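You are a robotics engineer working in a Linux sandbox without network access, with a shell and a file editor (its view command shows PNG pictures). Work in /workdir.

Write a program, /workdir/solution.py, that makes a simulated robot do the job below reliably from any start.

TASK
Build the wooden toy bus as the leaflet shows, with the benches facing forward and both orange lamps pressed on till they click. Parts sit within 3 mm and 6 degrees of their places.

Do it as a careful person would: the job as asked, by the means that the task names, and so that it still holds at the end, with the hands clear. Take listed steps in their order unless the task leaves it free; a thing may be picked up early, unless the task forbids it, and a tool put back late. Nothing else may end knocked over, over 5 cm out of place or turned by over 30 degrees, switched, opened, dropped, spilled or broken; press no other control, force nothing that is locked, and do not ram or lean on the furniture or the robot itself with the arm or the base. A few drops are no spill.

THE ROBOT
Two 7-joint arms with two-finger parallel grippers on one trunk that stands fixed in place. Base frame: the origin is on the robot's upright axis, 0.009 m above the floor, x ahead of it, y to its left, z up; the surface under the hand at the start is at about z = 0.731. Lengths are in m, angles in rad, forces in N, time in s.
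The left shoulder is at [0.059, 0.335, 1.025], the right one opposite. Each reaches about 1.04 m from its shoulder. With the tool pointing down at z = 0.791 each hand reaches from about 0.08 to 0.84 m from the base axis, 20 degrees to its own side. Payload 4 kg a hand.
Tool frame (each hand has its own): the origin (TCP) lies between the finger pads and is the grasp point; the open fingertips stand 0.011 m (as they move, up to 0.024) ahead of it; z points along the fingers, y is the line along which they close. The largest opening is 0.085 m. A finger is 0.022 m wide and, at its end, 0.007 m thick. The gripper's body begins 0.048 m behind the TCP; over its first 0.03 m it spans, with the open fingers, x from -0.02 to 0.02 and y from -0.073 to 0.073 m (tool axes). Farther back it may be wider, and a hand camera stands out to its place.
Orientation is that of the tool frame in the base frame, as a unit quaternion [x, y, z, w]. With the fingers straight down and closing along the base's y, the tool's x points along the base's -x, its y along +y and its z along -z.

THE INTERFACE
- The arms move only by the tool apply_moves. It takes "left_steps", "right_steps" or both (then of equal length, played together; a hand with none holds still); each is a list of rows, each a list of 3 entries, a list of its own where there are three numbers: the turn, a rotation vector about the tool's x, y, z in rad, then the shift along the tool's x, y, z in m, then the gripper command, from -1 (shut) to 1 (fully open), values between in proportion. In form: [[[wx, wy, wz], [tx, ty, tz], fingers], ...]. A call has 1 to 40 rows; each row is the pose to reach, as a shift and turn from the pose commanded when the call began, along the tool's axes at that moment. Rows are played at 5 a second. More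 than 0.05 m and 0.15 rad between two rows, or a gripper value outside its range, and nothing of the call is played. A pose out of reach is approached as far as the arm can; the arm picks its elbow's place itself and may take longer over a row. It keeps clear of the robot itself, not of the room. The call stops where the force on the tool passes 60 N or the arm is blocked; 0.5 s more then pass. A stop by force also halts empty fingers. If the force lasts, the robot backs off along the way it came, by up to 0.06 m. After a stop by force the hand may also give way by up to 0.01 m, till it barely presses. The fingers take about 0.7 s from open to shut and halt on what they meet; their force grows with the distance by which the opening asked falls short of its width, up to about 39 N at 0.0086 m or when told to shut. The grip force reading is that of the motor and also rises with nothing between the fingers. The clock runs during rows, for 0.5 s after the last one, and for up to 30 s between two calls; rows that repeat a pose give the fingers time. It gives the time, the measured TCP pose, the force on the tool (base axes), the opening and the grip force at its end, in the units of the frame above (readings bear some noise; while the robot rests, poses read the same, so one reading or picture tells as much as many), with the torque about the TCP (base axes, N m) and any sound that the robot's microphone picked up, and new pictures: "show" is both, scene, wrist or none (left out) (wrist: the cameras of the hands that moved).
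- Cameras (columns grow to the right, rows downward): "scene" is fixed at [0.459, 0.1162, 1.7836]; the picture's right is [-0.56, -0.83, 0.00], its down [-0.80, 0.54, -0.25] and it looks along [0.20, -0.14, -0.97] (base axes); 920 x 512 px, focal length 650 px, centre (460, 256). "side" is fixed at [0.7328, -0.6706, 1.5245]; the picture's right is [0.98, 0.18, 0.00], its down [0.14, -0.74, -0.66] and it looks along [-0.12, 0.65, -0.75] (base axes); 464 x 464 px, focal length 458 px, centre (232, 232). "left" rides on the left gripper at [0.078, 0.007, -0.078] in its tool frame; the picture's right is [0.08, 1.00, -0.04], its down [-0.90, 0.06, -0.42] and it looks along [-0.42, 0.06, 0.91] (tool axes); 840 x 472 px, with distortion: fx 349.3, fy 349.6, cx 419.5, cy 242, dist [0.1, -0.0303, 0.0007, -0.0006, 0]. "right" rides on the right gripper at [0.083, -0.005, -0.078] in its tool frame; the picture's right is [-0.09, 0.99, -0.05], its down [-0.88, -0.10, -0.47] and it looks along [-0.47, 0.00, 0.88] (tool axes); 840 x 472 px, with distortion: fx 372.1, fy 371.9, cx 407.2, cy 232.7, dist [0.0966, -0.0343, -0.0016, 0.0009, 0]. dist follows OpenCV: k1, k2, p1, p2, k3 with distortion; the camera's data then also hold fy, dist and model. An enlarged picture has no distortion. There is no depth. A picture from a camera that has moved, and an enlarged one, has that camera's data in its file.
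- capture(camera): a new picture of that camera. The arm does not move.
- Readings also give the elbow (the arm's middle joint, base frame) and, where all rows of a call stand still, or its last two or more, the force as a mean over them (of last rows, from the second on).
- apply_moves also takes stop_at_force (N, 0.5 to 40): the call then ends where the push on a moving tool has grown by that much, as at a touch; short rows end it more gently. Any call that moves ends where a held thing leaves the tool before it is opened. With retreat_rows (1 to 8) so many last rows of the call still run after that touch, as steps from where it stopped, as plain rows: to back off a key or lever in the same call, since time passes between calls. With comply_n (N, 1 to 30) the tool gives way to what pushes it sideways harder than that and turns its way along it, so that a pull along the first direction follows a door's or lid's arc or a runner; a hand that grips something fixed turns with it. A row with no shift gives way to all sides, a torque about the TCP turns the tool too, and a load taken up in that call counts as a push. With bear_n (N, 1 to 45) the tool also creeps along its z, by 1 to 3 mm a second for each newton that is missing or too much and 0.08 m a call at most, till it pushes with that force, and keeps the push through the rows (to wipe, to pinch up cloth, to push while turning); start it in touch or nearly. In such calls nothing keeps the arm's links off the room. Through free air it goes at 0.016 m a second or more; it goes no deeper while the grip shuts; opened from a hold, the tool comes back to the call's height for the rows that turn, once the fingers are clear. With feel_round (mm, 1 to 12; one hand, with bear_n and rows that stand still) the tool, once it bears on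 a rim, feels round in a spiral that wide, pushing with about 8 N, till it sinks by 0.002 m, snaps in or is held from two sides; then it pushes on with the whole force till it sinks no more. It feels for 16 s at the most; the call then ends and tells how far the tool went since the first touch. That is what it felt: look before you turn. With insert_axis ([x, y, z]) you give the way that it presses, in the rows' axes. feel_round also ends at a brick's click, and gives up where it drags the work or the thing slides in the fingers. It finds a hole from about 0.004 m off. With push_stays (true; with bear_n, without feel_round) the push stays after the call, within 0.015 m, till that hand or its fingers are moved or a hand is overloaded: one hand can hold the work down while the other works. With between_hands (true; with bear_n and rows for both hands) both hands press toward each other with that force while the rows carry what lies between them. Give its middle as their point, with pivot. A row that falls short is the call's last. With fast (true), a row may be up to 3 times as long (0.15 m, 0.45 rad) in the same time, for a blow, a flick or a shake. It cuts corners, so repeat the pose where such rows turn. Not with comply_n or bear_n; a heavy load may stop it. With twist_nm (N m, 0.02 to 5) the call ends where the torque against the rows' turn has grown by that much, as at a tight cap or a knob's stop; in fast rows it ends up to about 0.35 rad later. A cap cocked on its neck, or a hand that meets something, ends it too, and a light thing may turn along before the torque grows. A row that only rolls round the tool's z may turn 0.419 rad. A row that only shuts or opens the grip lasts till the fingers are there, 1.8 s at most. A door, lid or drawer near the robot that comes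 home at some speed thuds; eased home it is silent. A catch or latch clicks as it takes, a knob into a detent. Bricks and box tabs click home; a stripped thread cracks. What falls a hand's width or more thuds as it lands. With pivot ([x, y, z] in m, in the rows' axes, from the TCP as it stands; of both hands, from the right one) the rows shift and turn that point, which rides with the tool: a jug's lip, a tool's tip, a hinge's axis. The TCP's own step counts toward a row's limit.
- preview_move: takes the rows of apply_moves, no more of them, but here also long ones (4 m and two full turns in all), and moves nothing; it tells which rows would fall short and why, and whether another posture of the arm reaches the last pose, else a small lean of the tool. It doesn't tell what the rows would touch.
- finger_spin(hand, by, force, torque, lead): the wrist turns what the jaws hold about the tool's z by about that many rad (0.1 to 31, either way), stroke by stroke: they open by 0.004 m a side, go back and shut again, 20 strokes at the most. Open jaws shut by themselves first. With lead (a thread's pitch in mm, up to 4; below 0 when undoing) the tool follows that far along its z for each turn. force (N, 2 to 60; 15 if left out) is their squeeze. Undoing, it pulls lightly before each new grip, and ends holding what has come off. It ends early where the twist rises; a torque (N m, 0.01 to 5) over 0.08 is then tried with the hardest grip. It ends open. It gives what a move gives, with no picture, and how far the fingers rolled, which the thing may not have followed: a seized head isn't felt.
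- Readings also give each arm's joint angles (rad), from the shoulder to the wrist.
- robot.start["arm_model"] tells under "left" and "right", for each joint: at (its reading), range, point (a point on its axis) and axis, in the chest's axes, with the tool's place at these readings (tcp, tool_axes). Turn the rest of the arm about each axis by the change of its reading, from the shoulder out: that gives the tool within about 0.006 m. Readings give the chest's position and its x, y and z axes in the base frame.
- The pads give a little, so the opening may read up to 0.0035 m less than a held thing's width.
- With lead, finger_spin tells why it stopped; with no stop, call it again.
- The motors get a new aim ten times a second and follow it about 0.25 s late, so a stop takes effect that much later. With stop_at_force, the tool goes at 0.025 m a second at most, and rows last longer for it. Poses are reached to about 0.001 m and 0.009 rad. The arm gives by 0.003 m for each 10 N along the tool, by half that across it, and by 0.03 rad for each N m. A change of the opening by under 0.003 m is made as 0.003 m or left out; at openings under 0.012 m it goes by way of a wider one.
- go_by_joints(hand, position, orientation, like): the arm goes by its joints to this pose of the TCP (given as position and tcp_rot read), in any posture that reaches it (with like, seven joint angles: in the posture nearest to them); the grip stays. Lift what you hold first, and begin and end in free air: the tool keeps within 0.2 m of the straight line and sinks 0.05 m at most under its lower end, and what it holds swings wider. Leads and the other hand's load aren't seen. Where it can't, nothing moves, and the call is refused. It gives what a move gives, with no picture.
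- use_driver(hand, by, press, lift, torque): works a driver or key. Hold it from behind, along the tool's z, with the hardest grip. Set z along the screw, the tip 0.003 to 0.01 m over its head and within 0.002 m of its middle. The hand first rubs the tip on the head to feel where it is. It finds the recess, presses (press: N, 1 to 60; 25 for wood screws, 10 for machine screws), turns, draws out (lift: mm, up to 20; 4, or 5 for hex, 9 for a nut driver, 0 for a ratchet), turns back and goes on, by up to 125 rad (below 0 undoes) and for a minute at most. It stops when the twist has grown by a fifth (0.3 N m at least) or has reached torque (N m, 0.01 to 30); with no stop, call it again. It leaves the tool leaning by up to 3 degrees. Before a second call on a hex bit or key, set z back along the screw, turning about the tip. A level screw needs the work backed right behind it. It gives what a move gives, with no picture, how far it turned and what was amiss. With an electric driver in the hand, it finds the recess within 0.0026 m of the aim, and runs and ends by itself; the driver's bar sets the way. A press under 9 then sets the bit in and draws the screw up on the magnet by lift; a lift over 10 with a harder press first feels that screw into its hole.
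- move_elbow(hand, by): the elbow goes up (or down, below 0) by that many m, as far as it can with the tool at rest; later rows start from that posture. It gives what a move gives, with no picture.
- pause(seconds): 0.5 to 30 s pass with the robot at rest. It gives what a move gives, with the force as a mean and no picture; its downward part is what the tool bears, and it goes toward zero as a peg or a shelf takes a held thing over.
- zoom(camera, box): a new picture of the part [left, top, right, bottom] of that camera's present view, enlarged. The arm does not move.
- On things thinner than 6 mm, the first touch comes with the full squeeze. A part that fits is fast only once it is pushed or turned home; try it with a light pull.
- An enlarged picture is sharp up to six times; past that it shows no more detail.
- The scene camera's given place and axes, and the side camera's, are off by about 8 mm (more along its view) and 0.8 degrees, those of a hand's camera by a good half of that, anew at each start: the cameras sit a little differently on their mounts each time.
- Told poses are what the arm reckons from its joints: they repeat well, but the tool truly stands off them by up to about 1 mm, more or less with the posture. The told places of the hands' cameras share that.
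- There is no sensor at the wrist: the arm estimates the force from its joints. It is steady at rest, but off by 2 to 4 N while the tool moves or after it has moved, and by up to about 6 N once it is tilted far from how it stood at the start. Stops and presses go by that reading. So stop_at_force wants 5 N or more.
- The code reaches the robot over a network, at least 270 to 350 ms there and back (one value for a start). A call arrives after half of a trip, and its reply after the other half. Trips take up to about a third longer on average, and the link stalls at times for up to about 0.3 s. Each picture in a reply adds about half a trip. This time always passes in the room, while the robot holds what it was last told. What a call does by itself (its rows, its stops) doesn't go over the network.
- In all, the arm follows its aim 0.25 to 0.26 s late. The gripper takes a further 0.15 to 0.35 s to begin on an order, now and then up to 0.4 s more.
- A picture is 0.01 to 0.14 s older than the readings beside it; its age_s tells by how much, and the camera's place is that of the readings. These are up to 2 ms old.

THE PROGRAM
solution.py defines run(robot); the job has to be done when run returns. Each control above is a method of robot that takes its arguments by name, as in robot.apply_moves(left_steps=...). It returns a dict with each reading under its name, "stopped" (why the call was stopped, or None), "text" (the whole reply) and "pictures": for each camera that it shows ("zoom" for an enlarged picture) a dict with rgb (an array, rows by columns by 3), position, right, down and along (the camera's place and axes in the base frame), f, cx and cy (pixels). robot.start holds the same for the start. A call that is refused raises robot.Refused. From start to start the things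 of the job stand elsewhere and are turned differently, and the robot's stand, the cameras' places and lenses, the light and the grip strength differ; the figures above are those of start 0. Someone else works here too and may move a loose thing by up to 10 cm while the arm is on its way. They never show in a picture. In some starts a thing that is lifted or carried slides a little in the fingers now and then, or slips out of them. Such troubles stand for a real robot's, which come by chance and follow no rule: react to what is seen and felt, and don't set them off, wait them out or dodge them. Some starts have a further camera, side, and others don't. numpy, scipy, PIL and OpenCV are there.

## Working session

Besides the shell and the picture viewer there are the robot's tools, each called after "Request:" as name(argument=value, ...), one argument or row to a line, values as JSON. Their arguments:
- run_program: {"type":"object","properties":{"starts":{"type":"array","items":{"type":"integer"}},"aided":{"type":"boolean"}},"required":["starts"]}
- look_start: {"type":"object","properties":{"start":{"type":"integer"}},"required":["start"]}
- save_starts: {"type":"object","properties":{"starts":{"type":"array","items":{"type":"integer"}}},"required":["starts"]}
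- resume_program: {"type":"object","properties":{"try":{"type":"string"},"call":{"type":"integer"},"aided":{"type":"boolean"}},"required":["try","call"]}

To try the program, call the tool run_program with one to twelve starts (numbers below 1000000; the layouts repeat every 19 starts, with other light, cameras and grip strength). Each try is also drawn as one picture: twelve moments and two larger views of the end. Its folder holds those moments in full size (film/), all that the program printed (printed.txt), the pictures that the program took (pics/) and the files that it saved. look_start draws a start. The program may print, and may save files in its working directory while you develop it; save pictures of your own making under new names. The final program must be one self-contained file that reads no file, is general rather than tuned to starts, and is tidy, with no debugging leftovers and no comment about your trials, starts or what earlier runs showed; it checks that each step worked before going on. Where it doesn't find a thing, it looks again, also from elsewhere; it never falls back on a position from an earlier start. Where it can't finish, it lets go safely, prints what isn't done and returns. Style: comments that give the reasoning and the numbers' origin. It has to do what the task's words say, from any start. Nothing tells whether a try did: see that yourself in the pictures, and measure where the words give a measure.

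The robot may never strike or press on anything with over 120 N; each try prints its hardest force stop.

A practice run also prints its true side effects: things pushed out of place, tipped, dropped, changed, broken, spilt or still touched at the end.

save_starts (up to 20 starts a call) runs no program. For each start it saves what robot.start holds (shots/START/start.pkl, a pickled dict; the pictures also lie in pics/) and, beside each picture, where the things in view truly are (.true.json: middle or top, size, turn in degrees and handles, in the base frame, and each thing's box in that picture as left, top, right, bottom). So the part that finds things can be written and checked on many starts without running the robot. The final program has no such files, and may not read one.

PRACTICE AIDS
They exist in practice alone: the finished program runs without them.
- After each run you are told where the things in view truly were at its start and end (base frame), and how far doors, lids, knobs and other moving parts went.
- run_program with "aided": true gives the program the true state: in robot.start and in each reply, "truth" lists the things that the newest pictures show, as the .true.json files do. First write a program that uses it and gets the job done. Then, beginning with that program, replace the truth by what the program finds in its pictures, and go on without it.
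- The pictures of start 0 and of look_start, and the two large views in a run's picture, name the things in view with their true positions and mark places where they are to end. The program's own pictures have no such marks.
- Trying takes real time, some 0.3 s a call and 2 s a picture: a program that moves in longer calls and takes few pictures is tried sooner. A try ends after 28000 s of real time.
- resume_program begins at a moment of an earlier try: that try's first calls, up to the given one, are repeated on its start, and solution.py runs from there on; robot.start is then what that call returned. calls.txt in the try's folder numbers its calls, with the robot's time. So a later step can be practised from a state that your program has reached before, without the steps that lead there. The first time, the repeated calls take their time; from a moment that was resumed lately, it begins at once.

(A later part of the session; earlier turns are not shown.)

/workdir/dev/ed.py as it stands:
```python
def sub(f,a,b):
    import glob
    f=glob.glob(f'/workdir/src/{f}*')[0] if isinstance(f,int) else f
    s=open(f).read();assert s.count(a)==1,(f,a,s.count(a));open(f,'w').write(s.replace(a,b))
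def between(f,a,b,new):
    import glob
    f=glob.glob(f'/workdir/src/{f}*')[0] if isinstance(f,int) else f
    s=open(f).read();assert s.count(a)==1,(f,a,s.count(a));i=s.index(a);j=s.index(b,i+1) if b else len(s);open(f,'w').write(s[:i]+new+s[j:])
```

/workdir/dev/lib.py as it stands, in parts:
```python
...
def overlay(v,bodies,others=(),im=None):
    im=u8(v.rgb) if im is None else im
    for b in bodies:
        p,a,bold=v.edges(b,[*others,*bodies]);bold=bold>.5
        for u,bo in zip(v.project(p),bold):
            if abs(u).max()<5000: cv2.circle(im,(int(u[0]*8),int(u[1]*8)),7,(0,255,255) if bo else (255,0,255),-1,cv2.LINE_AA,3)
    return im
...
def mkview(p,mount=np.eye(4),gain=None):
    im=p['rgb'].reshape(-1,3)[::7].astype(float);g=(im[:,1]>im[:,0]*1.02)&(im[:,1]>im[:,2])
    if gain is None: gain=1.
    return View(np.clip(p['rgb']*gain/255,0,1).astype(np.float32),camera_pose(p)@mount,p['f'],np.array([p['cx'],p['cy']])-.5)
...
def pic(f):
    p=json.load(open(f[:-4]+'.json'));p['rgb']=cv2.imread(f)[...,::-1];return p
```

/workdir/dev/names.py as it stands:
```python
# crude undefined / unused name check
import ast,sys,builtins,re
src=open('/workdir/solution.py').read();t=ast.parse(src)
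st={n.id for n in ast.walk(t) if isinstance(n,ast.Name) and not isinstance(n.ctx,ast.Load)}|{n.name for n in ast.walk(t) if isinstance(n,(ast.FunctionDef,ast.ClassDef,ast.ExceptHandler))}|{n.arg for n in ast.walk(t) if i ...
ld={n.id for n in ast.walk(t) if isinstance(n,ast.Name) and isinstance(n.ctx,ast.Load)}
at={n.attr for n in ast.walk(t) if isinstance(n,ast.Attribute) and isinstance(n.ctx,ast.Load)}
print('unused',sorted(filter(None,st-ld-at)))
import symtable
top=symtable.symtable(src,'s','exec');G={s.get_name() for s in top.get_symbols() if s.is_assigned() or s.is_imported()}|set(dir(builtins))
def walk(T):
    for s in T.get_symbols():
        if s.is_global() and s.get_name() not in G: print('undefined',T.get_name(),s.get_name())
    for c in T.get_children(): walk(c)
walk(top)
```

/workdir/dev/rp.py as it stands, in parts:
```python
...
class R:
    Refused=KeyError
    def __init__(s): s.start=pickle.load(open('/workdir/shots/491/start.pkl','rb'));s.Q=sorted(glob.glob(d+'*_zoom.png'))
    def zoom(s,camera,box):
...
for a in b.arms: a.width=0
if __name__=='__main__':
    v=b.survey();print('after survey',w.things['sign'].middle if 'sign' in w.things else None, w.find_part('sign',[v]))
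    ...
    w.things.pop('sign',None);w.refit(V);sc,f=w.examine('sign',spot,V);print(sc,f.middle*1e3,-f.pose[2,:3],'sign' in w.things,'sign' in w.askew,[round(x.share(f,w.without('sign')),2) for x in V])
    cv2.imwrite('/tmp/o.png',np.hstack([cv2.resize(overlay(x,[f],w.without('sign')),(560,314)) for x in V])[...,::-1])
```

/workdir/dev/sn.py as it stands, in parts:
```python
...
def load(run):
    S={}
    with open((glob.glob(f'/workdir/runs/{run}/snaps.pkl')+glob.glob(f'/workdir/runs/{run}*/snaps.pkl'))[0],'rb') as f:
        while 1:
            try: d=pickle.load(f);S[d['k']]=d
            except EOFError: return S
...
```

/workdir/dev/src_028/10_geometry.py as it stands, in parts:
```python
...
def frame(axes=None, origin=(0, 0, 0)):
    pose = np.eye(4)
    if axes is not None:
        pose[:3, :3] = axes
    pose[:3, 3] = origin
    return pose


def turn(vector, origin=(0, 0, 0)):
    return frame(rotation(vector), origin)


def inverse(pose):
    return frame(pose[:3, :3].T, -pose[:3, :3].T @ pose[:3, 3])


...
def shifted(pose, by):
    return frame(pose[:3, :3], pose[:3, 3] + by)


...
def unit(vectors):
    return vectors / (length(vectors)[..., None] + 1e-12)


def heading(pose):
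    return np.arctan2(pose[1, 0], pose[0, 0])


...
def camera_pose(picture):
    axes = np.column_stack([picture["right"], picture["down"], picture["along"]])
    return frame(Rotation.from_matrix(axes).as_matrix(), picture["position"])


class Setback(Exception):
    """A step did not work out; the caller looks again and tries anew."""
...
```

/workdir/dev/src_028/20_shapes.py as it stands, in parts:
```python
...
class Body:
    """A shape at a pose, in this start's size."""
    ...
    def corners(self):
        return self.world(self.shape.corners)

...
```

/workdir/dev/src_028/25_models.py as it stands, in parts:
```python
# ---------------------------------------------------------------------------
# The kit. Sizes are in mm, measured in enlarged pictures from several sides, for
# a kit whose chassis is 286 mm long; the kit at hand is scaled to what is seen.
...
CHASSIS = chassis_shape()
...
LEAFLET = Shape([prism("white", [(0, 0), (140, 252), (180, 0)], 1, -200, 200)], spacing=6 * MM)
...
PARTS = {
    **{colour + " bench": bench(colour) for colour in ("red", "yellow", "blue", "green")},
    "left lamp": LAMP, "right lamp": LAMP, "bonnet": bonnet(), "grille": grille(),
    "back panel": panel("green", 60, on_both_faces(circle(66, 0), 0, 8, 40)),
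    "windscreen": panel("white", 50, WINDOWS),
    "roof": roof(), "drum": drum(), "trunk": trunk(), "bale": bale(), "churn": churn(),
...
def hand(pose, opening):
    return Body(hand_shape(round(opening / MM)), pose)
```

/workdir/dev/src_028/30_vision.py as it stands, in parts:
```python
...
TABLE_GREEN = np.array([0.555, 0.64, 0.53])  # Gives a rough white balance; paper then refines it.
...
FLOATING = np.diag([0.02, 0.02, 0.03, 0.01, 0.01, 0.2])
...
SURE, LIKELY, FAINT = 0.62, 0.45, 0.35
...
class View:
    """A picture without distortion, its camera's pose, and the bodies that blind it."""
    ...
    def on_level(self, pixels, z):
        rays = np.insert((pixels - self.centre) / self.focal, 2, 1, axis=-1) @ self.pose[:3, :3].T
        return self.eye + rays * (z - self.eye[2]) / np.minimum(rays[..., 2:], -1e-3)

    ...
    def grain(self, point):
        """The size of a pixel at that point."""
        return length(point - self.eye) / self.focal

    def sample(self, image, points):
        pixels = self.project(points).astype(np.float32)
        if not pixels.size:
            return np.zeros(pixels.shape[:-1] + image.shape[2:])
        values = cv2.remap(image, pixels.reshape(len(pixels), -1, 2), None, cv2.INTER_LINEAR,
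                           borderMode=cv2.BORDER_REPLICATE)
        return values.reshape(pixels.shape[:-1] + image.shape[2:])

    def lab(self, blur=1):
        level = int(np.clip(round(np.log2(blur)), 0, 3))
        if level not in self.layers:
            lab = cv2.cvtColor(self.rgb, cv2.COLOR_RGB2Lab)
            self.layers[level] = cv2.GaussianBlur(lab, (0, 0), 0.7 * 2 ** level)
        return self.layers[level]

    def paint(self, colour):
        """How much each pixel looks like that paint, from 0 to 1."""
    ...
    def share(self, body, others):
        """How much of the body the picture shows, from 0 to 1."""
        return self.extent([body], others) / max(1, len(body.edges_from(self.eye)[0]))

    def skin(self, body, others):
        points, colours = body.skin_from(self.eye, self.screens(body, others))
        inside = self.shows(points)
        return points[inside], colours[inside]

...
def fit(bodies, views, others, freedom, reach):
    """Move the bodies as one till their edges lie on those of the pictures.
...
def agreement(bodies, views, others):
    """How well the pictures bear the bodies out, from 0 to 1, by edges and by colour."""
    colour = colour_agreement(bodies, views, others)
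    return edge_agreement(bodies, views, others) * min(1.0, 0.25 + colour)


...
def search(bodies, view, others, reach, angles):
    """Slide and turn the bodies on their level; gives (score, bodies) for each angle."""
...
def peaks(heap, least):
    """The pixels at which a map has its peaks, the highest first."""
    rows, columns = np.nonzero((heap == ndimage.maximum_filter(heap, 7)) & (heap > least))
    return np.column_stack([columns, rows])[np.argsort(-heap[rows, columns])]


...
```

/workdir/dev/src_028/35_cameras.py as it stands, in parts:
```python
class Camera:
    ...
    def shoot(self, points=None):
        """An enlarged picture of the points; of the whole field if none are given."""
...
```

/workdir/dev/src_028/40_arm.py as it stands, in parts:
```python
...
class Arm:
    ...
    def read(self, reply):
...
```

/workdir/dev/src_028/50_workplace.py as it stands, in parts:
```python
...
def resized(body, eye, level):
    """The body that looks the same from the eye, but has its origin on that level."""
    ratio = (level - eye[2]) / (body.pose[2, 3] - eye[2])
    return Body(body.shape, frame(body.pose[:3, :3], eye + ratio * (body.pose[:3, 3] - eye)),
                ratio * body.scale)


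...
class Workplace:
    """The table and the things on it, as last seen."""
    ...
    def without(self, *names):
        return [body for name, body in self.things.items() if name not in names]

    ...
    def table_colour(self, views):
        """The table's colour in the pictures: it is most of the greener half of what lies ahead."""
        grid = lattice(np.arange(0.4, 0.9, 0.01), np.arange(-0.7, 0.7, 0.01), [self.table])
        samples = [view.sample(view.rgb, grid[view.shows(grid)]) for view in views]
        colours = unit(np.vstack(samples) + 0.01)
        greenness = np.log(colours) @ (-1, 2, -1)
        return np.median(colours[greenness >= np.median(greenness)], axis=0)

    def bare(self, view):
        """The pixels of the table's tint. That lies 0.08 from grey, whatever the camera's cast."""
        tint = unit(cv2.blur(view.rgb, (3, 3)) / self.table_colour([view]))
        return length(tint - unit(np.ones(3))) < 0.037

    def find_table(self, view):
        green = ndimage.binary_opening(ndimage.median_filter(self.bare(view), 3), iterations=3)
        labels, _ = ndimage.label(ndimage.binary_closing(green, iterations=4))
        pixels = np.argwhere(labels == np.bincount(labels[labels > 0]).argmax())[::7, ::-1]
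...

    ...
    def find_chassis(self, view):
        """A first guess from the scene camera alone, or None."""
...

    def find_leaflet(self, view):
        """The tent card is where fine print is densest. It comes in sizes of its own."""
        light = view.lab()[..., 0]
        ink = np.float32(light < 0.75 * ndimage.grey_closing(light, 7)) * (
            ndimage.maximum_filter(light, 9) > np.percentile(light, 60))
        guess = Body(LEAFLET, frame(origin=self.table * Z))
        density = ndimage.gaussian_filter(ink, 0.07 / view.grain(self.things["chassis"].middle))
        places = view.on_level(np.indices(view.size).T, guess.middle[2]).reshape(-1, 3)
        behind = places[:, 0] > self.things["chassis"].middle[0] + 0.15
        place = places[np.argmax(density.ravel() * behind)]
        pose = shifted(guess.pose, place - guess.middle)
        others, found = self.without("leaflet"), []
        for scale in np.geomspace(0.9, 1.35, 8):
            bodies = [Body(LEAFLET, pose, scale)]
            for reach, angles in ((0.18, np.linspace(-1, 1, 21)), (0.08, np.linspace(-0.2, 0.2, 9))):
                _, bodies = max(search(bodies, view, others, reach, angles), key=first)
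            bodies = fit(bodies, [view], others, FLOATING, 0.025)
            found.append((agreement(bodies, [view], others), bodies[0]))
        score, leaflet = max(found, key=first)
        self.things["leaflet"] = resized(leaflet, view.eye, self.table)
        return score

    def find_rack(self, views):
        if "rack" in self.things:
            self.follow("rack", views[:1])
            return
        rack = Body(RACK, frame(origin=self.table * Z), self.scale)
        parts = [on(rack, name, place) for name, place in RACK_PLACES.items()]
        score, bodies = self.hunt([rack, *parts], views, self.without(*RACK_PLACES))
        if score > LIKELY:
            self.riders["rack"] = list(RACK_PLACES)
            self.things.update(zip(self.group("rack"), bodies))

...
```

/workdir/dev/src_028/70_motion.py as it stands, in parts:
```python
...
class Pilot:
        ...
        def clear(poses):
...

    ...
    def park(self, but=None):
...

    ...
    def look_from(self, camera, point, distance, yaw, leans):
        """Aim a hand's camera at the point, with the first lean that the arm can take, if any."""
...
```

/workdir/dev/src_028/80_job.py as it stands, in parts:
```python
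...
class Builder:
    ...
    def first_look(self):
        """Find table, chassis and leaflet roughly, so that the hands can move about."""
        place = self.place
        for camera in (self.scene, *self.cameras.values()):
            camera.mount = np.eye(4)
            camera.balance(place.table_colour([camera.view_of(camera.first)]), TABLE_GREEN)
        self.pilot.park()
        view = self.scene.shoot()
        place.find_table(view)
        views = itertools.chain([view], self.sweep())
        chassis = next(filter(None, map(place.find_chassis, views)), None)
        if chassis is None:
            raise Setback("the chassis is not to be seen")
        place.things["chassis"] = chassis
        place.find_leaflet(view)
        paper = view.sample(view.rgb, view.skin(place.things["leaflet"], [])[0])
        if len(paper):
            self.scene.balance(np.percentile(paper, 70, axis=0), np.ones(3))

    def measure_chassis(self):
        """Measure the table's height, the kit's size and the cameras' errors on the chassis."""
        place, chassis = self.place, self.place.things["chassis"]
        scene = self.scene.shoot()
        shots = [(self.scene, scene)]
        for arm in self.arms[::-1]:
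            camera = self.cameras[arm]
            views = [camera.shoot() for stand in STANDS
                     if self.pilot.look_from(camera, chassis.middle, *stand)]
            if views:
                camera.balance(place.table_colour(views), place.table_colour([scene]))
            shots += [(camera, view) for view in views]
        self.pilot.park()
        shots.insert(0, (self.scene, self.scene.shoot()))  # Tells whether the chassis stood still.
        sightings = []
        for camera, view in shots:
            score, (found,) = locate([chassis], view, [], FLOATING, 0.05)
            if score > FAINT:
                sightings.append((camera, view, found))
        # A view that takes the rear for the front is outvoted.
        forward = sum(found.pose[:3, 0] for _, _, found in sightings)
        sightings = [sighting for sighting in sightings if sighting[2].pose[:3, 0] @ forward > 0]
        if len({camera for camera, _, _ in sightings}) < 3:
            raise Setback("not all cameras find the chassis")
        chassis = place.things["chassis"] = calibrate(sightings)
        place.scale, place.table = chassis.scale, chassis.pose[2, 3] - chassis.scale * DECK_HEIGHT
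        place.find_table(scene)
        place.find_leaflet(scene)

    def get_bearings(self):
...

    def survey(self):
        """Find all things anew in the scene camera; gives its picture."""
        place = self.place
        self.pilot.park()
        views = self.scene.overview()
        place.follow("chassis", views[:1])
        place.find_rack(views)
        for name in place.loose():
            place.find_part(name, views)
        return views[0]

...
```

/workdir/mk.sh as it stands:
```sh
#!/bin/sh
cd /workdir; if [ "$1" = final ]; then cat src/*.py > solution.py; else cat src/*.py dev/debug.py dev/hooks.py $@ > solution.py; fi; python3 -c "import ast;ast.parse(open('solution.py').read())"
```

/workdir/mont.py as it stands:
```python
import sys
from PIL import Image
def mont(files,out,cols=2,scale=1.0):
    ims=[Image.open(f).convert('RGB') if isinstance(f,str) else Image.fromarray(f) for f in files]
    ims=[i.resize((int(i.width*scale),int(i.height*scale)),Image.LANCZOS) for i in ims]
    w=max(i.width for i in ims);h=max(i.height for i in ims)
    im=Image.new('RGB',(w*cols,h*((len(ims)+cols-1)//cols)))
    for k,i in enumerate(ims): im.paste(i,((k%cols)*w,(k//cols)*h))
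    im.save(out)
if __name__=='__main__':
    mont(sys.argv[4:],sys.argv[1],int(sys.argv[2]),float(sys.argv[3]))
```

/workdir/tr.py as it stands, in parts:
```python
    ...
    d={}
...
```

Request:
save_starts(
  starts=[492],
)

```text
shots/492: start.pkl, pics/000_scene.true.json, pics/000_right.true.json, pics/000_left.true.json, pics/000_side.true.json
```

```bash
cd /workdir && cat > dev/rq.py <<'EOF'
# offline replay of a run's first pictures: python3 dev/rq.py RUN START
from lib import *
def replay(run,start):
    d=f'/workdir/runs/{run:03d}_start{start}/pics/'
    class R:
        Refused=KeyError
        def __init__(s):
            s.start=pickle.load(open(f'/workdir/shots/{start}/start.pkl','rb'));s.Q=sorted(glob.glob(d+'*_zoom.png'))
        def zoom(s,camera,box):
            p=pic(s.Q.pop(0))
            for a,c in b.cameras.items():
                if a.side==camera: a.pose=camera_pose(p)@inverse(c.carried)
            return {'pictures':{'zoom':p}}
    r=R();b=Builder(r)
    b.pilot.park=lambda *a,**k:None;b.pilot.look_from=lambda *a,**k:True
    return r,b
if __name__=='__main__':
    r,b=replay(*map(int,sys.argv[1:3]));w=b.place
    b.first_look();L=w.things['leaflet'];print('leaflet',L.pose[:3,3],heading(L.pose),L.scale)
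    b.measure_chassis();L=w.things['leaflet'];print('leaflet',L.pose[:3,3],heading(L.pose),L.scale)
    v=b.survey();print('missing',[n for n in PARTS if n not in w.things]);print({n:np.round(x.middle[:2],2) for n,x in w.things.items() if 'bench' in n or n=='roof'})
    cv2.imwrite('/tmp/o.png',overlay(v,list(w.things.values()))[...,::-1])
EOF
timeout 500 python3 dev/rq.py 28 492
```

```text
leaflet [0.77 0.05 0.74] -0.014409695246040164 1.116753091292641
leaflet [0.77 0.09 0.74] -0.01341251166461345 1.1375030060233098
missing ['yellow bench']
{'roof': array([0.73, 0.06]), 'red bench': array([0.6 , 0.52]), 'blue bench': array([ 0.82, -0.16]), 'green bench': array([0.79, 0.38])}
```

View /tmp/o.png

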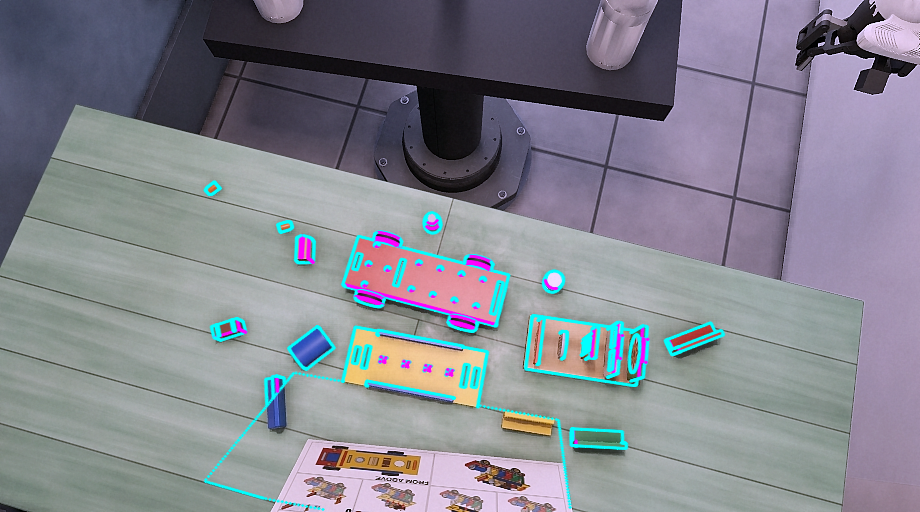

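```bash
cd /workdir
cat > dev/lf.py <<'EOF'
# python3 dev/lf.py TAG 0|1 : leaflet finder on all recorded starts -> /tmp/lf_TAG_i.pkl ; python3 dev/lf.py TAG : report
from lib import *
def cases():
    C={}
    for d in sorted(glob.glob('/workdir/runs/0*_start*')):
        if int(d.split('/')[-1][:3])<13 or not os.path.exists(d+'/pics/000_scene.png'): continue
        Z=sorted(glob.glob(d+'/pics/*_zoom.png'))
        if len(Z)>20 and json.load(open(Z[0][:-4]+'.json'))['position'][2]>1.5 and int(d.split('/')[-1][:3])!=23: C[int(d.split('start')[1])]=(d+'/pics/000_scene.png',Z[0])
    return sorted(C.items())
def setup(f0,f1):
    w=Workplace();g=unit(TABLE_GREEN)/unit(w.table_colour([mkview(pic(f0))]));v=mkview(pic(f1),gain=g);w.find_table(v)
    c='/tmp/ch_'+f1.split('/')[-3]+'.pkl'
    if not os.path.exists(c):
        b=w.find_chassis(v);pickle.dump(b and (b.pose,b.scale),open(c,'wb'))
    b=pickle.load(open(c,'rb'))
    if b: w.things['chassis']=Body(CHASSIS,*b)
    return w,v
if __name__=='__main__':
  if len(sys.argv)>2:
    O={}
    for s,(f0,f1) in cases()[int(sys.argv[2])::2]:
        w,v=setup(f0,f1)
        if not w.things: print('no chassis',s);continue
        sc=w.find_leaflet(v);L=w.things['leaflet'];P=v.skin(L,[])[0]
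        O[s]=(*L.pose[:2,3],heading(L.pose),L.scale,sc,v.sample(np.float32(w.bare(v)),P).mean(),v.share(L,[]))
    pickle.dump(O,open(f'/tmp/lf_{sys.argv[1]}_{sys.argv[2]}.pkl','wb'))
  else:
    O={}
    for i in'01': O.update(pickle.load(open(f'/tmp/lf_{sys.argv[1]}_{i}.pkl','rb')))
    A=np.array(list(O.values()));print(len(O),'score pct',np.percentile(A[:,4],[0,5,20,50]),'bare',np.percentile(A[:,5],[50,80,95,100]))
    for l in range(19):
        S=[s for s in O if s%19==l];M=np.median([O[s] for s in S],axis=0)
        for s in S:
            e=np.array(O[s])-M
            if abs(e[:2]).max()>.025 or abs(e[2])>.06 or abs(e[3])>.08 or O[s][4]<.4: print('layout',l,len(S),M[:4],'start',s,np.array(O[s]))
EOF
(timeout 560 python3 dev/lf.py old 0 & timeout 560 python3 dev/lf.py old 1; wait); python3 dev/lf.py old
```

```text
105 score pct [0.4  0.72 0.81 0.93] bare [0.   0.01 0.01 0.6 ]
layout 0 5 [ 0.89 -0.1  -0.26  1.07] start 456 [ 0.85 -0.1  -0.27  1.04  0.87  0.01  0.62]
layout 5 7 [ 0.85 -0.04 -0.21  1.13] start 480 [ 0.86 -0.08 -0.22  1.13  0.96  0.    0.86]
layout 6 7 [ 0.79 -0.32 -0.39  1.15] start 25 [ 0.79 -0.29 -0.41  1.13  0.91  0.01  0.63]
layout 7 7 [ 0.91 -0.02  0.16  1.01] start 444 [ 0.91 -0.04  0.15  1.01  0.92  0.    0.78]
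layout 7 7 [ 0.91 -0.02  0.16  1.01] start 501 [ 0.89 -0.03  0.16  1.01  0.97  0.    0.97]
layout 10 4 [0.85 0.11 0.18 1.03] start 314 [0.82 0.11 0.19 1.02 0.81 0.   1.  ]
layout 14 5 [ 0.87  0.18 -0.09  1.02] start 33 [ 0.82  0.17 -0.08  1.02  0.8   0.    0.94]
layout 14 5 [ 0.87  0.18 -0.09  1.02] start 451 [ 0.86  0.15 -0.09  1.03  0.81  0.01  0.93]
layout 15 6 [ 0.86 -0.03 -0.12  1.06] start 490 [ 0.88 -0.06 -0.12  1.06  0.93  0.01  0.73]
layout 16 5 [ 0.79 -0.27 -0.14  1.08] start 35 [ 0.78 -0.3  -0.12  0.92  0.63  0.    0.5 ]
layout 17 6 [0.86 0.11 0.07 1.07] start 492 [ 0.77  0.05 -0.01  1.12  0.4   0.6   0.7 ]
layout 17 6 [0.86 0.11 0.07 1.07] start 454 [0.86 0.15 0.1  0.91 0.47 0.   0.64]
layout 18 6 [ 0.87 -0.02  0.03  0.99] start 455 [ 0.9  -0.02  0.05  1.    0.82  0.    1.  ]
```

```bash
cd /workdir && diff -rq src dev/src_028; cat > /tmp/e.py <<'EOF'
exec(open('dev/ed.py').read())
sub(50,'''        others, found = self.without("leaflet"), []
''','''        others, found = self.without("leaflet"), []
        # In strong light the table passes for white. Its tint tells, and counts against the card.
        view = View(view.rgb, view.pose, view.focal, view.centre)
        view.layers["white"] = np.where(self.bare(view), -1, view.paint("white"))
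''')
EOF
python3 /tmp/e.py; (timeout 560 python3 dev/lf.py new 0 & timeout 560 python3 dev/lf.py new 1; wait); python3 dev/lf.py new
```

```text
105 score pct [0.01 0.72 0.81 0.93] bare [0.   0.01 0.01 0.51]
layout 0 5 [ 0.89 -0.1  -0.26  1.07] start 456 [ 0.85 -0.1  -0.27  1.04  0.86  0.01  0.62]
layout 5 7 [ 0.85 -0.04 -0.21  1.13] start 480 [ 0.86 -0.08 -0.22  1.13  0.96  0.    0.86]
layout 6 7 [ 0.79 -0.32 -0.39  1.15] start 25 [ 0.79 -0.29 -0.41  1.13  0.89  0.01  0.63]
layout 7 7 [ 0.91 -0.02  0.16  1.01] start 444 [ 0.91 -0.04  0.15  1.01  0.92  0.    0.78]
layout 7 7 [ 0.91 -0.02  0.16  1.01] start 501 [ 0.89 -0.03  0.16  1.01  0.96  0.    0.97]
layout 10 4 [0.85 0.11 0.18 1.03] start 314 [0.82 0.11 0.19 1.02 0.81 0.   1.  ]
layout 14 5 [ 0.87  0.18 -0.09  1.02] start 33 [ 0.82  0.17 -0.08  1.02  0.8   0.    0.94]
layout 14 5 [ 0.87  0.18 -0.09  1.02] start 451 [ 0.86  0.15 -0.09  1.03  0.81  0.01  0.93]
layout 15 6 [ 0.86 -0.03 -0.12  1.06] start 490 [ 0.88 -0.06 -0.12  1.06  0.93  0.01  0.73]
layout 16 5 [ 0.79 -0.27 -0.14  1.08] start 35 [ 0.78 -0.3  -0.12  0.92  0.63  0.    0.5 ]
layout 17 6 [0.86 0.11 0.07 1.06] start 492 [ 0.77  0.14 -0.01  0.93  0.01  0.51  0.76]
layout 17 6 [0.86 0.11 0.07 1.06] start 454 [0.86 0.15 0.1  0.91 0.47 0.   0.64]
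layout 18 6 [ 0.87 -0.02  0.03  0.99] start 455 [ 0.9  -0.02  0.05  1.    0.82  0.    1.  ]
```

```bash
cd /workdir && cat > /tmp/e.py <<'EOF'
exec(open('dev/ed.py').read())
import glob
f=glob.glob('src/50_*.py')[0];s=open(f).read()
i,j=s.index('    def find_leaflet('),s.index('    def find_rack(')
s=s[:i]+'''    def leaflet_fits(self, view):
        """The tent card fitted wherever fine print is dense behind the chassis, as (agreement, body)."""
        light, chassis = view.lab()[..., 0], self.things["chassis"]
        ink = np.float32(light < 0.75 * ndimage.grey_closing(light, 7)) * (
            ndimage.maximum_filter(light, 9) > np.percentile(light, 60))
        guess = Body(LEAFLET, frame(origin=self.table * Z))
        ink *= view.on_level(np.indices(view.size).T, guess.middle[2])[..., 0] > chassis.middle[0] + 0.15
        density = ndimage.gaussian_filter(ink, 0.07 / view.grain(chassis.middle))
        # In strong light the table passes for white. Its tint tells, and counts against the card.
        view = View(view.rgb, view.pose, view.focal, view.centre, view.blinds)
        view.layers["white"] = np.where(self.bare(view), -1, view.paint("white"))
        for place in view.on_level(peaks(density, 0)[:3], guess.middle[2]):
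            found = []
            for scale in np.geomspace(0.9, 1.35, 8):  # It comes in sizes of its own.
                bodies = [Body(LEAFLET, shifted(guess.pose, place - guess.middle), scale)]
                for reach, angles in ((0.18, np.linspace(-1, 1, 21)), (0.08, np.linspace(-0.2, 0.2, 9))):
                    _, bodies = max(search(bodies, view, [chassis], reach, angles), key=first)
                bodies = fit(bodies, [view], [chassis], FLOATING, 0.025)
                found.append((agreement(bodies, [view], [chassis]), bodies[0]))
            score, leaflet = max(found, key=first)
            yield score, resized(leaflet, view.eye, self.table)

    def find_leaflet(self, views):
        """Go through the views till one shows the leaflet for sure; the arms must keep clear of it."""
        best = FAINT
        for score, leaflet in itertools.chain.from_iterable(map(self.leaflet_fits, views)):
            if score > best:
                best, self.things["leaflet"] = score, leaflet
            if best > SURE:
                break
        if best == FAINT:
            raise Setback("the leaflet is not to be seen")

'''+s[j:]
open(f,'w').write(s)
sub(80,'''        place.find_leaflet(view)
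''','''        place.find_leaflet(itertools.chain([view], self.look_ahead()))
''')
sub(80,'''        place.find_leaflet(scene)
''','''        place.find_leaflet(itertools.chain([scene], self.look_ahead()))
''')
sub(80,'''        scene = self.scene.shoot()
        shots = [(self.scene, scene)]
''','''        self.pilot.park()
        scene = self.scene.shoot()
        shots = [(self.scene, scene)]
''')
sub(80,'''    def survey(self):
''','''    def look_ahead(self):
        """Views of what stands behind the chassis, from hands that stay on this side of it."""
        point = self.place.things["chassis"].middle + (0.35, 0, 0.1)
        for camera in self.cameras.values():
            if self.pilot.look_from(camera, point, 0.55, 0.3, (0.4, 0.2)):
                yield camera.shoot()

    def survey(self):
''')
EOF
python3 /tmp/e.py && python3 - <<'EOF'
s=open('/workdir/dev/lf.py').read()
s=s.replace("sc=w.find_leaflet(v);L=w.things['leaflet'];","R=[]\n        for x in w.leaflet_fits(v):\n            R.append(x)\n            if x[0]>SURE: break\n        sc,L=max(R,key=first)\n        if len(R)>1: print(s,[round(x[0],2) for x in R])\n        ")
s=s.replace("abs(e[:2]).max()>.025","abs(e[:2]).max()>.045").replace("O[s][4]<.4","O[s][4]<.65 or s==492")
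open('/workdir/dev/lf.py','w').write(s)
EOF
(timeout 560 python3 dev/lf.py new 0 & timeout 560 python3 dev/lf.py new 1; wait); python3 dev/lf.py new
```

```text
454 [np.float64(0.47), np.float64(-0.03), np.float64(-0.0)]
492 [np.float64(0.01), np.float64(0.02), np.float64(-0.02)]
105 score pct [0.02 0.73 0.81 0.93] bare [0.   0.01 0.01 0.51]
layout 14 5 [ 0.87  0.18 -0.09  1.02] start 33 [ 0.82  0.17 -0.08  1.02  0.8   0.    0.94]
layout 16 5 [ 0.79 -0.27 -0.14  1.08] start 35 [ 0.78 -0.3  -0.12  0.92  0.63  0.    0.5 ]
layout 17 6 [0.86 0.11 0.07 1.06] start 492 [0.78 0.14 0.01 0.92 0.02 0.51 0.76]
layout 17 6 [0.86 0.11 0.07 1.06] start 454 [0.86 0.15 0.1  0.91 0.47 0.   0.64]
```

```bash
cd /workdir && cat > /tmp/e.py <<'EOF'
exec(open('dev/ed.py').read())
sub(50,'''        # In strong light the table passes for white. Its tint tells, and counts against the card.
        view = View(view.rgb, view.pose, view.focal, view.centre, view.blinds)
        view.layers["white"] = np.where(self.bare(view), -1, view.paint("white"))
''','''        # In strong light the table would pass for white, so its green is deepened.
        bare = ndimage.median_filter(self.bare(view), 5)[..., None]
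        view = View(view.rgb * (1 - bare * np.float32([0.3, 0, 0.3])),
                    view.pose, view.focal, view.centre, view.blinds)
''')
EOF
python3 /tmp/e.py; (timeout 560 python3 dev/lf.py new 0 & timeout 560 python3 dev/lf.py new 1; wait); python3 dev/lf.py new
```

```text
105 score pct [0.7  0.77 0.82 0.92] bare [0.   0.01 0.01 0.02]
layout 14 5 [ 0.87  0.18 -0.09  1.02] start 33 [ 0.82  0.17 -0.08  1.02  0.8   0.    0.93]
layout 17 6 [0.86 0.11 0.07 1.07] start 492 [0.86 0.13 0.07 1.06 0.83 0.01 0.5 ]
```

```bash
cd /workdir && cat > dev/lfprobe.py <<'EOF'


def run(robot):
    b=Builder(robot);w=b.place
    def say(t,L): print(t,np.round([*L.pose[:2,3],heading(L.pose),L.scale],3))
    b.first_look();say('scene',w.things.pop('leaflet'))
    for v in b.look_ahead():
        try: w.find_leaflet([v]);say('hand',w.things.pop('leaflet'))
        except Setback as e: print(e)
    b.measure_chassis();say('calibrated scene',w.things['leaflet'])
EOF
cat src/*.py dev/lfprobe.py > solution.py
```

```text
(no output)
```

Request:
run_program(
  starts=[492,491,494],
)

```text
start 492: the program ran to its end; ended at 75 s after 19 calls; force stops 0; side effects: none; picture: runs/030_start492/film.png
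truly, at the start (base frame, m): toy bus chassis middle [0.581, 0.058, 0.776], turned -96.0 degrees; green toy bench middle [0.794, 0.38, 0.762], turned -174.0 degrees; red toy bench middle [0.604, 0.524, 0.762], turned -150.0 degrees; blue toy bench middle [0.822, -0.157, 0.762], turned -74.0 degrees; yellow toy bench middle [0.789, 0.263, 0.762], turned 0.0 degrees; blue toy bonnet middle [0.723, -0.117, 0.758], turned -43.0 degrees; green back panel middle [0.653, 0.421, 0.797], turned -179.0 degrees; white windscreen frame middle [0.653, 0.382, 0.797], turned -179.0 degrees; orange toy ladder middle [0.653, 0.342, 0.8], turned -179.0 degrees; silver toy grille middle [0.654, 0.302, 0.772], turned -179.0 degrees; red roof sign middle [0.654, 0.263, 0.768], turned -179.0 degrees; yellow toy roof middle [0.726, 0.064, 0.752], turned -91.0 degrees; red toy drum middle [0.544, 0.276, 0.757], turned 3.0 degrees; brown toy trunk middle [0.715, -0.263, 0.757], turned 27.0 degrees; toy coffee bale middle [0.557, -0.166, 0.759], turned 100.0 degrees; silver toy churn middle [0.471, 0.05, 0.762], turned -71.0 degrees
truly, at the end (base frame, m): toy bus chassis middle [0.581, 0.058, 0.776], turned -96.0 degrees; green toy bench middle [0.794, 0.38, 0.762], turned -174.0 degrees; red toy bench middle [0.604, 0.524, 0.762], turned -150.0 degrees; blue toy bench middle [0.822, -0.157, 0.762], turned -74.0 degrees; yellow toy bench middle [0.789, 0.263, 0.762], turned 0.0 degrees; blue toy bonnet middle [0.723, -0.117, 0.758], turned -43.0 degrees; green back panel middle [0.653, 0.421, 0.797], turned -179.0 degrees; white windscreen frame middle [0.653, 0.382, 0.797], turned -179.0 degrees; orange toy ladder middle [0.653, 0.342, 0.8], turned -179.0 degrees; silver toy grille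 middle [0.654, 0.302, 0.772], turned -179.0 degrees; red roof sign middle [0.654, 0.263, 0.768], turned -179.0 degrees; yellow toy roof middle [0.726, 0.064, 0.752], turned -91.0 degrees; red toy drum middle [0.544, 0.276, 0.757], turned 3.0 degrees; brown toy trunk middle [0.715, -0.263, 0.757], turned 27.0 degrees; toy coffee bale middle [0.557, -0.166, 0.759], turned 100.0 degrees; silver toy churn middle [0.471, 0.05, 0.762], turned -71.0 degrees
scene [0.856 0.127 0.07  1.057]
calibrated scene [0.856 0.119 0.068 1.06 ]

start 491: the program ran to its end; ended at 84 s after 22 calls; force stops 0; side effects: none; picture: runs/030_start491/film.png
truly, at the start (base frame, m): toy bus chassis middle [0.543, -0.121, 0.769], turned -104.0 degrees; green toy bench middle [0.515, -0.394, 0.755], turned -136.0 degrees; red toy bench middle [0.508, 0.276, 0.755], turned -145.0 degrees; blue toy bench middle [0.629, 0.352, 0.755], turned -169.0 degrees; yellow toy bench middle [0.463, -0.009, 0.755], turned -45.0 degrees; blue toy bonnet middle [0.565, 0.169, 0.75], turned -107.0 degrees; green back panel middle [0.71, 0.249, 0.789], turned 157.0 degrees; white windscreen frame middle [0.695, 0.213, 0.789], turned 157.0 degrees; orange toy ladder middle [0.679, 0.177, 0.792], turned 157.0 degrees; silver toy grille middle [0.664, 0.141, 0.765], turned 157.0 degrees; red roof sign middle [0.649, 0.106, 0.76], turned 157.0 degrees; yellow toy roof middle [0.751, -0.023, 0.745], turned -105.0 degrees; red toy drum middle [0.452, -0.486, 0.749], turned 162.0 degrees; brown toy trunk middle [0.689, -0.178, 0.749], turned -176.0 degrees; toy coffee bale middle [0.39, -0.421, 0.752], turned -158.0 degrees; silver toy churn middle [0.411, -0.116, 0.754], turned 123.0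 degrees
truly, at the end (base frame, m): toy bus chassis middle [0.543, -0.121, 0.769], turned -104.0 degrees; green toy bench middle [0.515, -0.394, 0.755], turned -136.0 degrees; red toy bench middle [0.508, 0.276, 0.755], turned -145.0 degrees; blue toy bench middle [0.629, 0.352, 0.755], turned -169.0 degrees; yellow toy bench middle [0.463, -0.009, 0.755], turned -45.0 degrees; blue toy bonnet middle [0.565, 0.169, 0.75], turned -107.0 degrees; green back panel middle [0.71, 0.249, 0.789], turned 157.0 degrees; white windscreen frame middle [0.695, 0.213, 0.789], turned 157.0 degrees; orange toy ladder middle [0.679, 0.177, 0.792], turned 157.0 degrees; silver toy grille middle [0.664, 0.141, 0.765], turned 157.0 degrees; red roof sign middle [0.649, 0.106, 0.76], turned 157.0 degrees; yellow toy roof middle [0.751, -0.023, 0.745], turned -105.0 degrees; red toy drum middle [0.452, -0.486, 0.749], turned 162.0 degrees; brown toy trunk middle [0.689, -0.178, 0.749], turned -176.0 degrees; toy coffee bale middle [0.39, -0.421, 0.752], turned -158.0 degrees; silver toy churn middle [0.411, -0.116, 0.754], turned 123.0 degrees
scene [ 0.808 -0.26  -0.158  1.081]
hand [ 0.805 -0.263 -0.156  1.086]
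calibrated scene [ 0.794 -0.261 -0.153  1.087]

start 494: the program ran to its end; ended at 65 s after 19 calls; force stops 0; side effects: none; picture: runs/030_start494/film.png
truly, at the start (base frame, m): toy bus chassis middle [0.621, 0.018, 0.767], turned -103.0 degrees; green toy bench middle [0.499, 0.016, 0.753], turned -17.0 degrees; red toy bench middle [0.641, 0.339, 0.753], turned -149.0 degrees; blue toy bench middle [0.557, 0.248, 0.753], turned -33.0 degrees; yellow toy bench middle [0.632, 0.266, 0.753], turned -155.0 degrees; blue toy bonnet middle [0.929, 0.211, 0.748], turned 135.0 degrees; green back panel middle [0.769, 0.332, 0.787], turned 174.0 degrees; white windscreen frame middle [0.765, 0.292, 0.787], turned 174.0 degrees; orange toy ladder middle [0.76, 0.253, 0.79], turned 174.0 degrees; silver toy grille middle [0.756, 0.213, 0.763], turned 174.0 degrees; red roof sign middle [0.752, 0.173, 0.758], turned 174.0 degrees; yellow toy roof middle [0.784, -0.012, 0.742], turned 59.0 degrees; red toy drum middle [0.592, -0.22, 0.747], turned -81.0 degrees; brown toy trunk middle [0.497, -0.15, 0.747], turned -171.0 degrees; toy coffee bale middle [0.527, -0.408, 0.749], turned 21.0 degrees; silver toy churn middle [0.432, -0.233, 0.752], turned -2.0 degrees
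truly, at the end (base frame, m): toy bus chassis middle [0.621, 0.018, 0.767], turned -103.0 degrees; green toy bench middle [0.499, 0.016, 0.753], turned -17.0 degrees; red toy bench middle [0.641, 0.339, 0.753], turned -149.0 degrees; blue toy bench middle [0.557, 0.248, 0.753], turned -33.0 degrees; yellow toy bench middle [0.632, 0.266, 0.753], turned -155.0 degrees; blue toy bonnet middle [0.929, 0.211, 0.748], turned 135.0 degrees; green back panel middle [0.769, 0.332, 0.787], turned 174.0 degrees; white windscreen frame middle [0.765, 0.292, 0.787], turned 174.0 degrees; orange toy ladder middle [0.76, 0.253, 0.79], turned 174.0 degrees; silver toy grille middle [0.756, 0.213, 0.763], turned 174.0 degrees; red roof sign middle [0.752, 0.173, 0.758], turned 174.0 degrees; yellow toy roof middle [0.784, -0.012, 0.742], turned 59.0 degrees; red toy drum middle [0.592, -0.22, 0.747], turned -81.0 degrees; brown toy trunk middle [0.497, -0.15, 0.747], turned -171.0 degrees; toy coffee bale middle [0.527, -0.408, 0.749], turned 21.0 degrees; silver toy churn middle [0.432, -0.233, 0.752], turned -2.0 degrees
scene [ 0.899 -0.099 -0.261  1.073]
calibrated scene [ 0.882 -0.1   -0.261  1.064]
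```

```bash
cd /workdir; cat > dev/la.py <<'EOF'
from rq import *
r,b=replay(28,492);w=b.place;del b.pilot.look_from;S=[]
b.pilot.send=lambda arm,pose,j:S.append(hand(pose,.085).corners())
for d,yaw,leans in((.55,.3,(.4,.2)),(.55,.9,(.4,.2)),(.5,.9,(.4,.2)),(.45,.9,(.4,.2)),(.5,1.2,(.5,.3)),(.45,1.0,(.5,.3))):
    ok=[];S.clear()
    for x in(.5,.57,.64):
        for y in(-.2,-.1,0,.1,.22):
            w.things['chassis']=Body(CHASSIS,turn(-1.57*Z,(x,y,.777)))
            ok.append([b.pilot.look_from(c,w.things['chassis'].middle+(.35,0,.1),d,yaw,leans) for c in b.cameras.values()])
    A=np.vstack(S);print(d,yaw,leans,np.sum(ok,0),'hand max x %.2f min z %.2f'%(A[:,0].max(),A[:,2].min()))
EOF
timeout 300 python3 dev/la.py
```

```text
0.55 0.3 (0.4, 0.2) [4 6] hand max x 0.71 min z 1.21
0.55 0.9 (0.4, 0.2) [2 4] hand max x 0.75 min z 1.21
0.5 0.9 (0.4, 0.2) [2 5] hand max x 0.79 min z 1.17
0.45 0.9 (0.4, 0.2) [3 5] hand max x 0.81 min z 1.13
0.5 1.2 (0.5, 0.3) [6 8] hand max x 0.83 min z 1.15
0.45 1.0 (0.5, 0.3) [ 7 11] hand max x 0.85 min z 1.11
```

```bash
cd /workdir && python3 - <<'EOF'
import re
s=open('dev/la.py').read()
s=re.sub(r'for d,yaw,leans in.*:\n','for d,yaw,leans in((.5,.3,(.6,.7)),(.5,.5,(.6,.5)),(.45,.3,(.6,.5)),(.55,3.1,(1.3,1.1)),(.5,3.1,(1.2,1.3)),(.55,3.1,(1.2,1.35)),(.5,1.5,(.9,1.0))):\n',s)
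open('dev/la.py','w').write(s)
EOF
timeout 300 python3 dev/la.py
```

```text
0.5 0.3 (0.6, 0.7) [15 15] hand max x 0.79 min z 1.12
0.5 0.5 (0.6, 0.5) [15 15] hand max x 0.81 min z 1.12
0.45 0.3 (0.6, 0.5) [15 15] hand max x 0.81 min z 1.09
0.55 3.1 (1.3, 1.1) [15 15] hand max x 0.69 min z 1.03
0.5 3.1 (1.2, 1.3) [12 13] hand max x 0.74 min z 1.05
0.55 3.1 (1.2, 1.35) [12 13] hand max x 0.71 min z 1.08
0.5 1.5 (0.9, 1.0) [15 15] hand max x 0.79 min z 1.04
```

```bash
cd /workdir && cat > /tmp/e.py <<'EOF'
exec(open('dev/ed.py').read())
sub(80,'''from hands that stay on this side of it."""''','''from hands that stay higher than the leaflet."""''')
sub(80,'''look_from(camera, point, 0.55, 0.3, (0.4, 0.2))''','''look_from(camera, point, 0.5, 0.3, (0.6, 0.7))''')
EOF
python3 /tmp/e.py; grep -n -A7 "def look_ahead" src/80_*.py; cat src/*.py dev/lfprobe.py > solution.py
```

```text
95:    def look_ahead(self):
96-        """Views of what stands behind the chassis, from hands that stay higher than the leaflet."""
97-        point = self.place.things["chassis"].middle + (0.35, 0, 0.1)
98-        for camera in self.cameras.values():
99-            if self.pilot.look_from(camera, point, 0.5, 0.3, (0.6, 0.7)):
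100-                yield camera.shoot()
101-
102-    def survey(self):
```

Request:
run_program(
  starts=[492,494],
)

```text
start 492: the program ran to its end; ended at 99 s after 25 calls; force stops 0; side effects: none; picture: runs/031_start492/film.png
truly, at the start (base frame, m): toy bus chassis middle [0.581, 0.058, 0.776], turned -96.0 degrees; green toy bench middle [0.794, 0.38, 0.762], turned -174.0 degrees; red toy bench middle [0.604, 0.524, 0.762], turned -150.0 degrees; blue toy bench middle [0.822, -0.157, 0.762], turned -74.0 degrees; yellow toy bench middle [0.789, 0.263, 0.762], turned 0.0 degrees; blue toy bonnet middle [0.723, -0.117, 0.758], turned -43.0 degrees; green back panel middle [0.653, 0.421, 0.797], turned -179.0 degrees; white windscreen frame middle [0.653, 0.382, 0.797], turned -179.0 degrees; orange toy ladder middle [0.653, 0.342, 0.8], turned -179.0 degrees; silver toy grille middle [0.654, 0.302, 0.772], turned -179.0 degrees; red roof sign middle [0.654, 0.263, 0.768], turned -179.0 degrees; yellow toy roof middle [0.726, 0.064, 0.752], turned -91.0 degrees; red toy drum middle [0.544, 0.276, 0.757], turned 3.0 degrees; brown toy trunk middle [0.715, -0.263, 0.757], turned 27.0 degrees; toy coffee bale middle [0.557, -0.166, 0.759], turned 100.0 degrees; silver toy churn middle [0.471, 0.05, 0.762], turned -71.0 degrees
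truly, at the end (base frame, m): toy bus chassis middle [0.581, 0.058, 0.776], turned -96.0 degrees; green toy bench middle [0.794, 0.38, 0.762], turned -174.0 degrees; red toy bench middle [0.604, 0.524, 0.762], turned -150.0 degrees; blue toy bench middle [0.822, -0.157, 0.762], turned -74.0 degrees; yellow toy bench middle [0.789, 0.263, 0.762], turned 0.0 degrees; blue toy bonnet middle [0.723, -0.117, 0.758], turned -43.0 degrees; green back panel middle [0.653, 0.421, 0.797], turned -179.0 degrees; white windscreen frame middle [0.653, 0.382, 0.797], turned -179.0 degrees; orange toy ladder middle [0.653, 0.342, 0.8], turned -179.0 degrees; silver toy grille middle [0.654, 0.302, 0.772], turned -179.0 degrees; red roof sign middle [0.654, 0.263, 0.768], turned -179.0 degrees; yellow toy roof middle [0.726, 0.064, 0.752], turned -91.0 degrees; red toy drum middle [0.544, 0.276, 0.757], turned 3.0 degrees; brown toy trunk middle [0.715, -0.263, 0.757], turned 27.0 degrees; toy coffee bale middle [0.557, -0.166, 0.759], turned 100.0 degrees; silver toy churn middle [0.471, 0.05, 0.762], turned -71.0 degrees
scene [0.856 0.127 0.07  1.057]
hand [0.869 0.117 0.064 1.086]
hand [0.868 0.136 0.068 1.096]
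calibrated scene [0.856 0.119 0.067 1.062]

start 494: the program ran to its end; ended at 94 s after 25 calls; force stops 0; side effects: none; picture: runs/031_start494/film.png
truly, at the start (base frame, m): toy bus chassis middle [0.621, 0.018, 0.767], turned -103.0 degrees; green toy bench middle [0.499, 0.016, 0.753], turned -17.0 degrees; red toy bench middle [0.641, 0.339, 0.753], turned -149.0 degrees; blue toy bench middle [0.557, 0.248, 0.753], turned -33.0 degrees; yellow toy bench middle [0.632, 0.266, 0.753], turned -155.0 degrees; blue toy bonnet middle [0.929, 0.211, 0.748], turned 135.0 degrees; green back panel middle [0.769, 0.332, 0.787], turned 174.0 degrees; white windscreen frame middle [0.765, 0.292, 0.787], turned 174.0 degrees; orange toy ladder middle [0.76, 0.253, 0.79], turned 174.0 degrees; silver toy grille middle [0.756, 0.213, 0.763], turned 174.0 degrees; red roof sign middle [0.752, 0.173, 0.758], turned 174.0 degrees; yellow toy roof middle [0.784, -0.012, 0.742], turned 59.0 degrees; red toy drum middle [0.592, -0.22, 0.747], turned -81.0 degrees; brown toy trunk middle [0.497, -0.15, 0.747], turned -171.0 degrees; toy coffee bale middle [0.527, -0.408, 0.749], turned 21.0 degrees; silver toy churn middle [0.432, -0.233, 0.752], turned -2.0 degrees
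truly, at the end (base frame, m): toy bus chassis middle [0.621, 0.018, 0.767], turned -103.0 degrees; green toy bench middle [0.499, 0.016, 0.753], turned -17.0 degrees; red toy bench middle [0.641, 0.339, 0.753], turned -149.0 degrees; blue toy bench middle [0.557, 0.248, 0.753], turned -33.0 degrees; yellow toy bench middle [0.632, 0.266, 0.753], turned -155.0 degrees; blue toy bonnet middle [0.929, 0.211, 0.748], turned 135.0 degrees; green back panel middle [0.769, 0.332, 0.787], turned 174.0 degrees; white windscreen frame middle [0.765, 0.292, 0.787], turned 174.0 degrees; orange toy ladder middle [0.76, 0.253, 0.79], turned 174.0 degrees; silver toy grille middle [0.756, 0.213, 0.763], turned 174.0 degrees; red roof sign middle [0.752, 0.173, 0.758], turned 174.0 degrees; yellow toy roof middle [0.784, -0.012, 0.742], turned 59.0 degrees; red toy drum middle [0.592, -0.22, 0.747], turned -81.0 degrees; brown toy trunk middle [0.497, -0.15, 0.747], turned -171.0 degrees; toy coffee bale middle [0.527, -0.408, 0.749], turned 21.0 degrees; silver toy churn middle [0.432, -0.233, 0.752], turned -2.0 degrees
scene [ 0.899 -0.099 -0.26   1.073]
hand [ 0.892 -0.093 -0.267  1.075]
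hand [ 0.886 -0.098 -0.266  1.072]
calibrated scene [ 0.882 -0.097 -0.263  1.072]
```

```bash
cd /workdir && ./mk.sh final && python3 dev/names.py; awk 'length>106' solution.py | wc -l; tail -n 12 solution.py; cp solution.py dev/solution_032.py
```

```text
unused ['_', '__init__', 'run']
0
def run(robot):
    builder, order = Builder(robot), list(SEATS)
    try:
        builder.get_bearings()
        builder.build(order[:order.index("roof")])  # These are looked over before the roof hides them.
        builder.build(order)
    except Exception as trouble:  # Whatever ends the work, the hands still have to let go safely.
        print(f"Stopped, as {trouble}. Not mounted: {', '.join(builder.undone(order)) or 'nothing'}.")
    try:
        builder.finish()
    except (Setback, robot.Refused) as trouble:
        print(f"The hands are not clear: {trouble}.")
```

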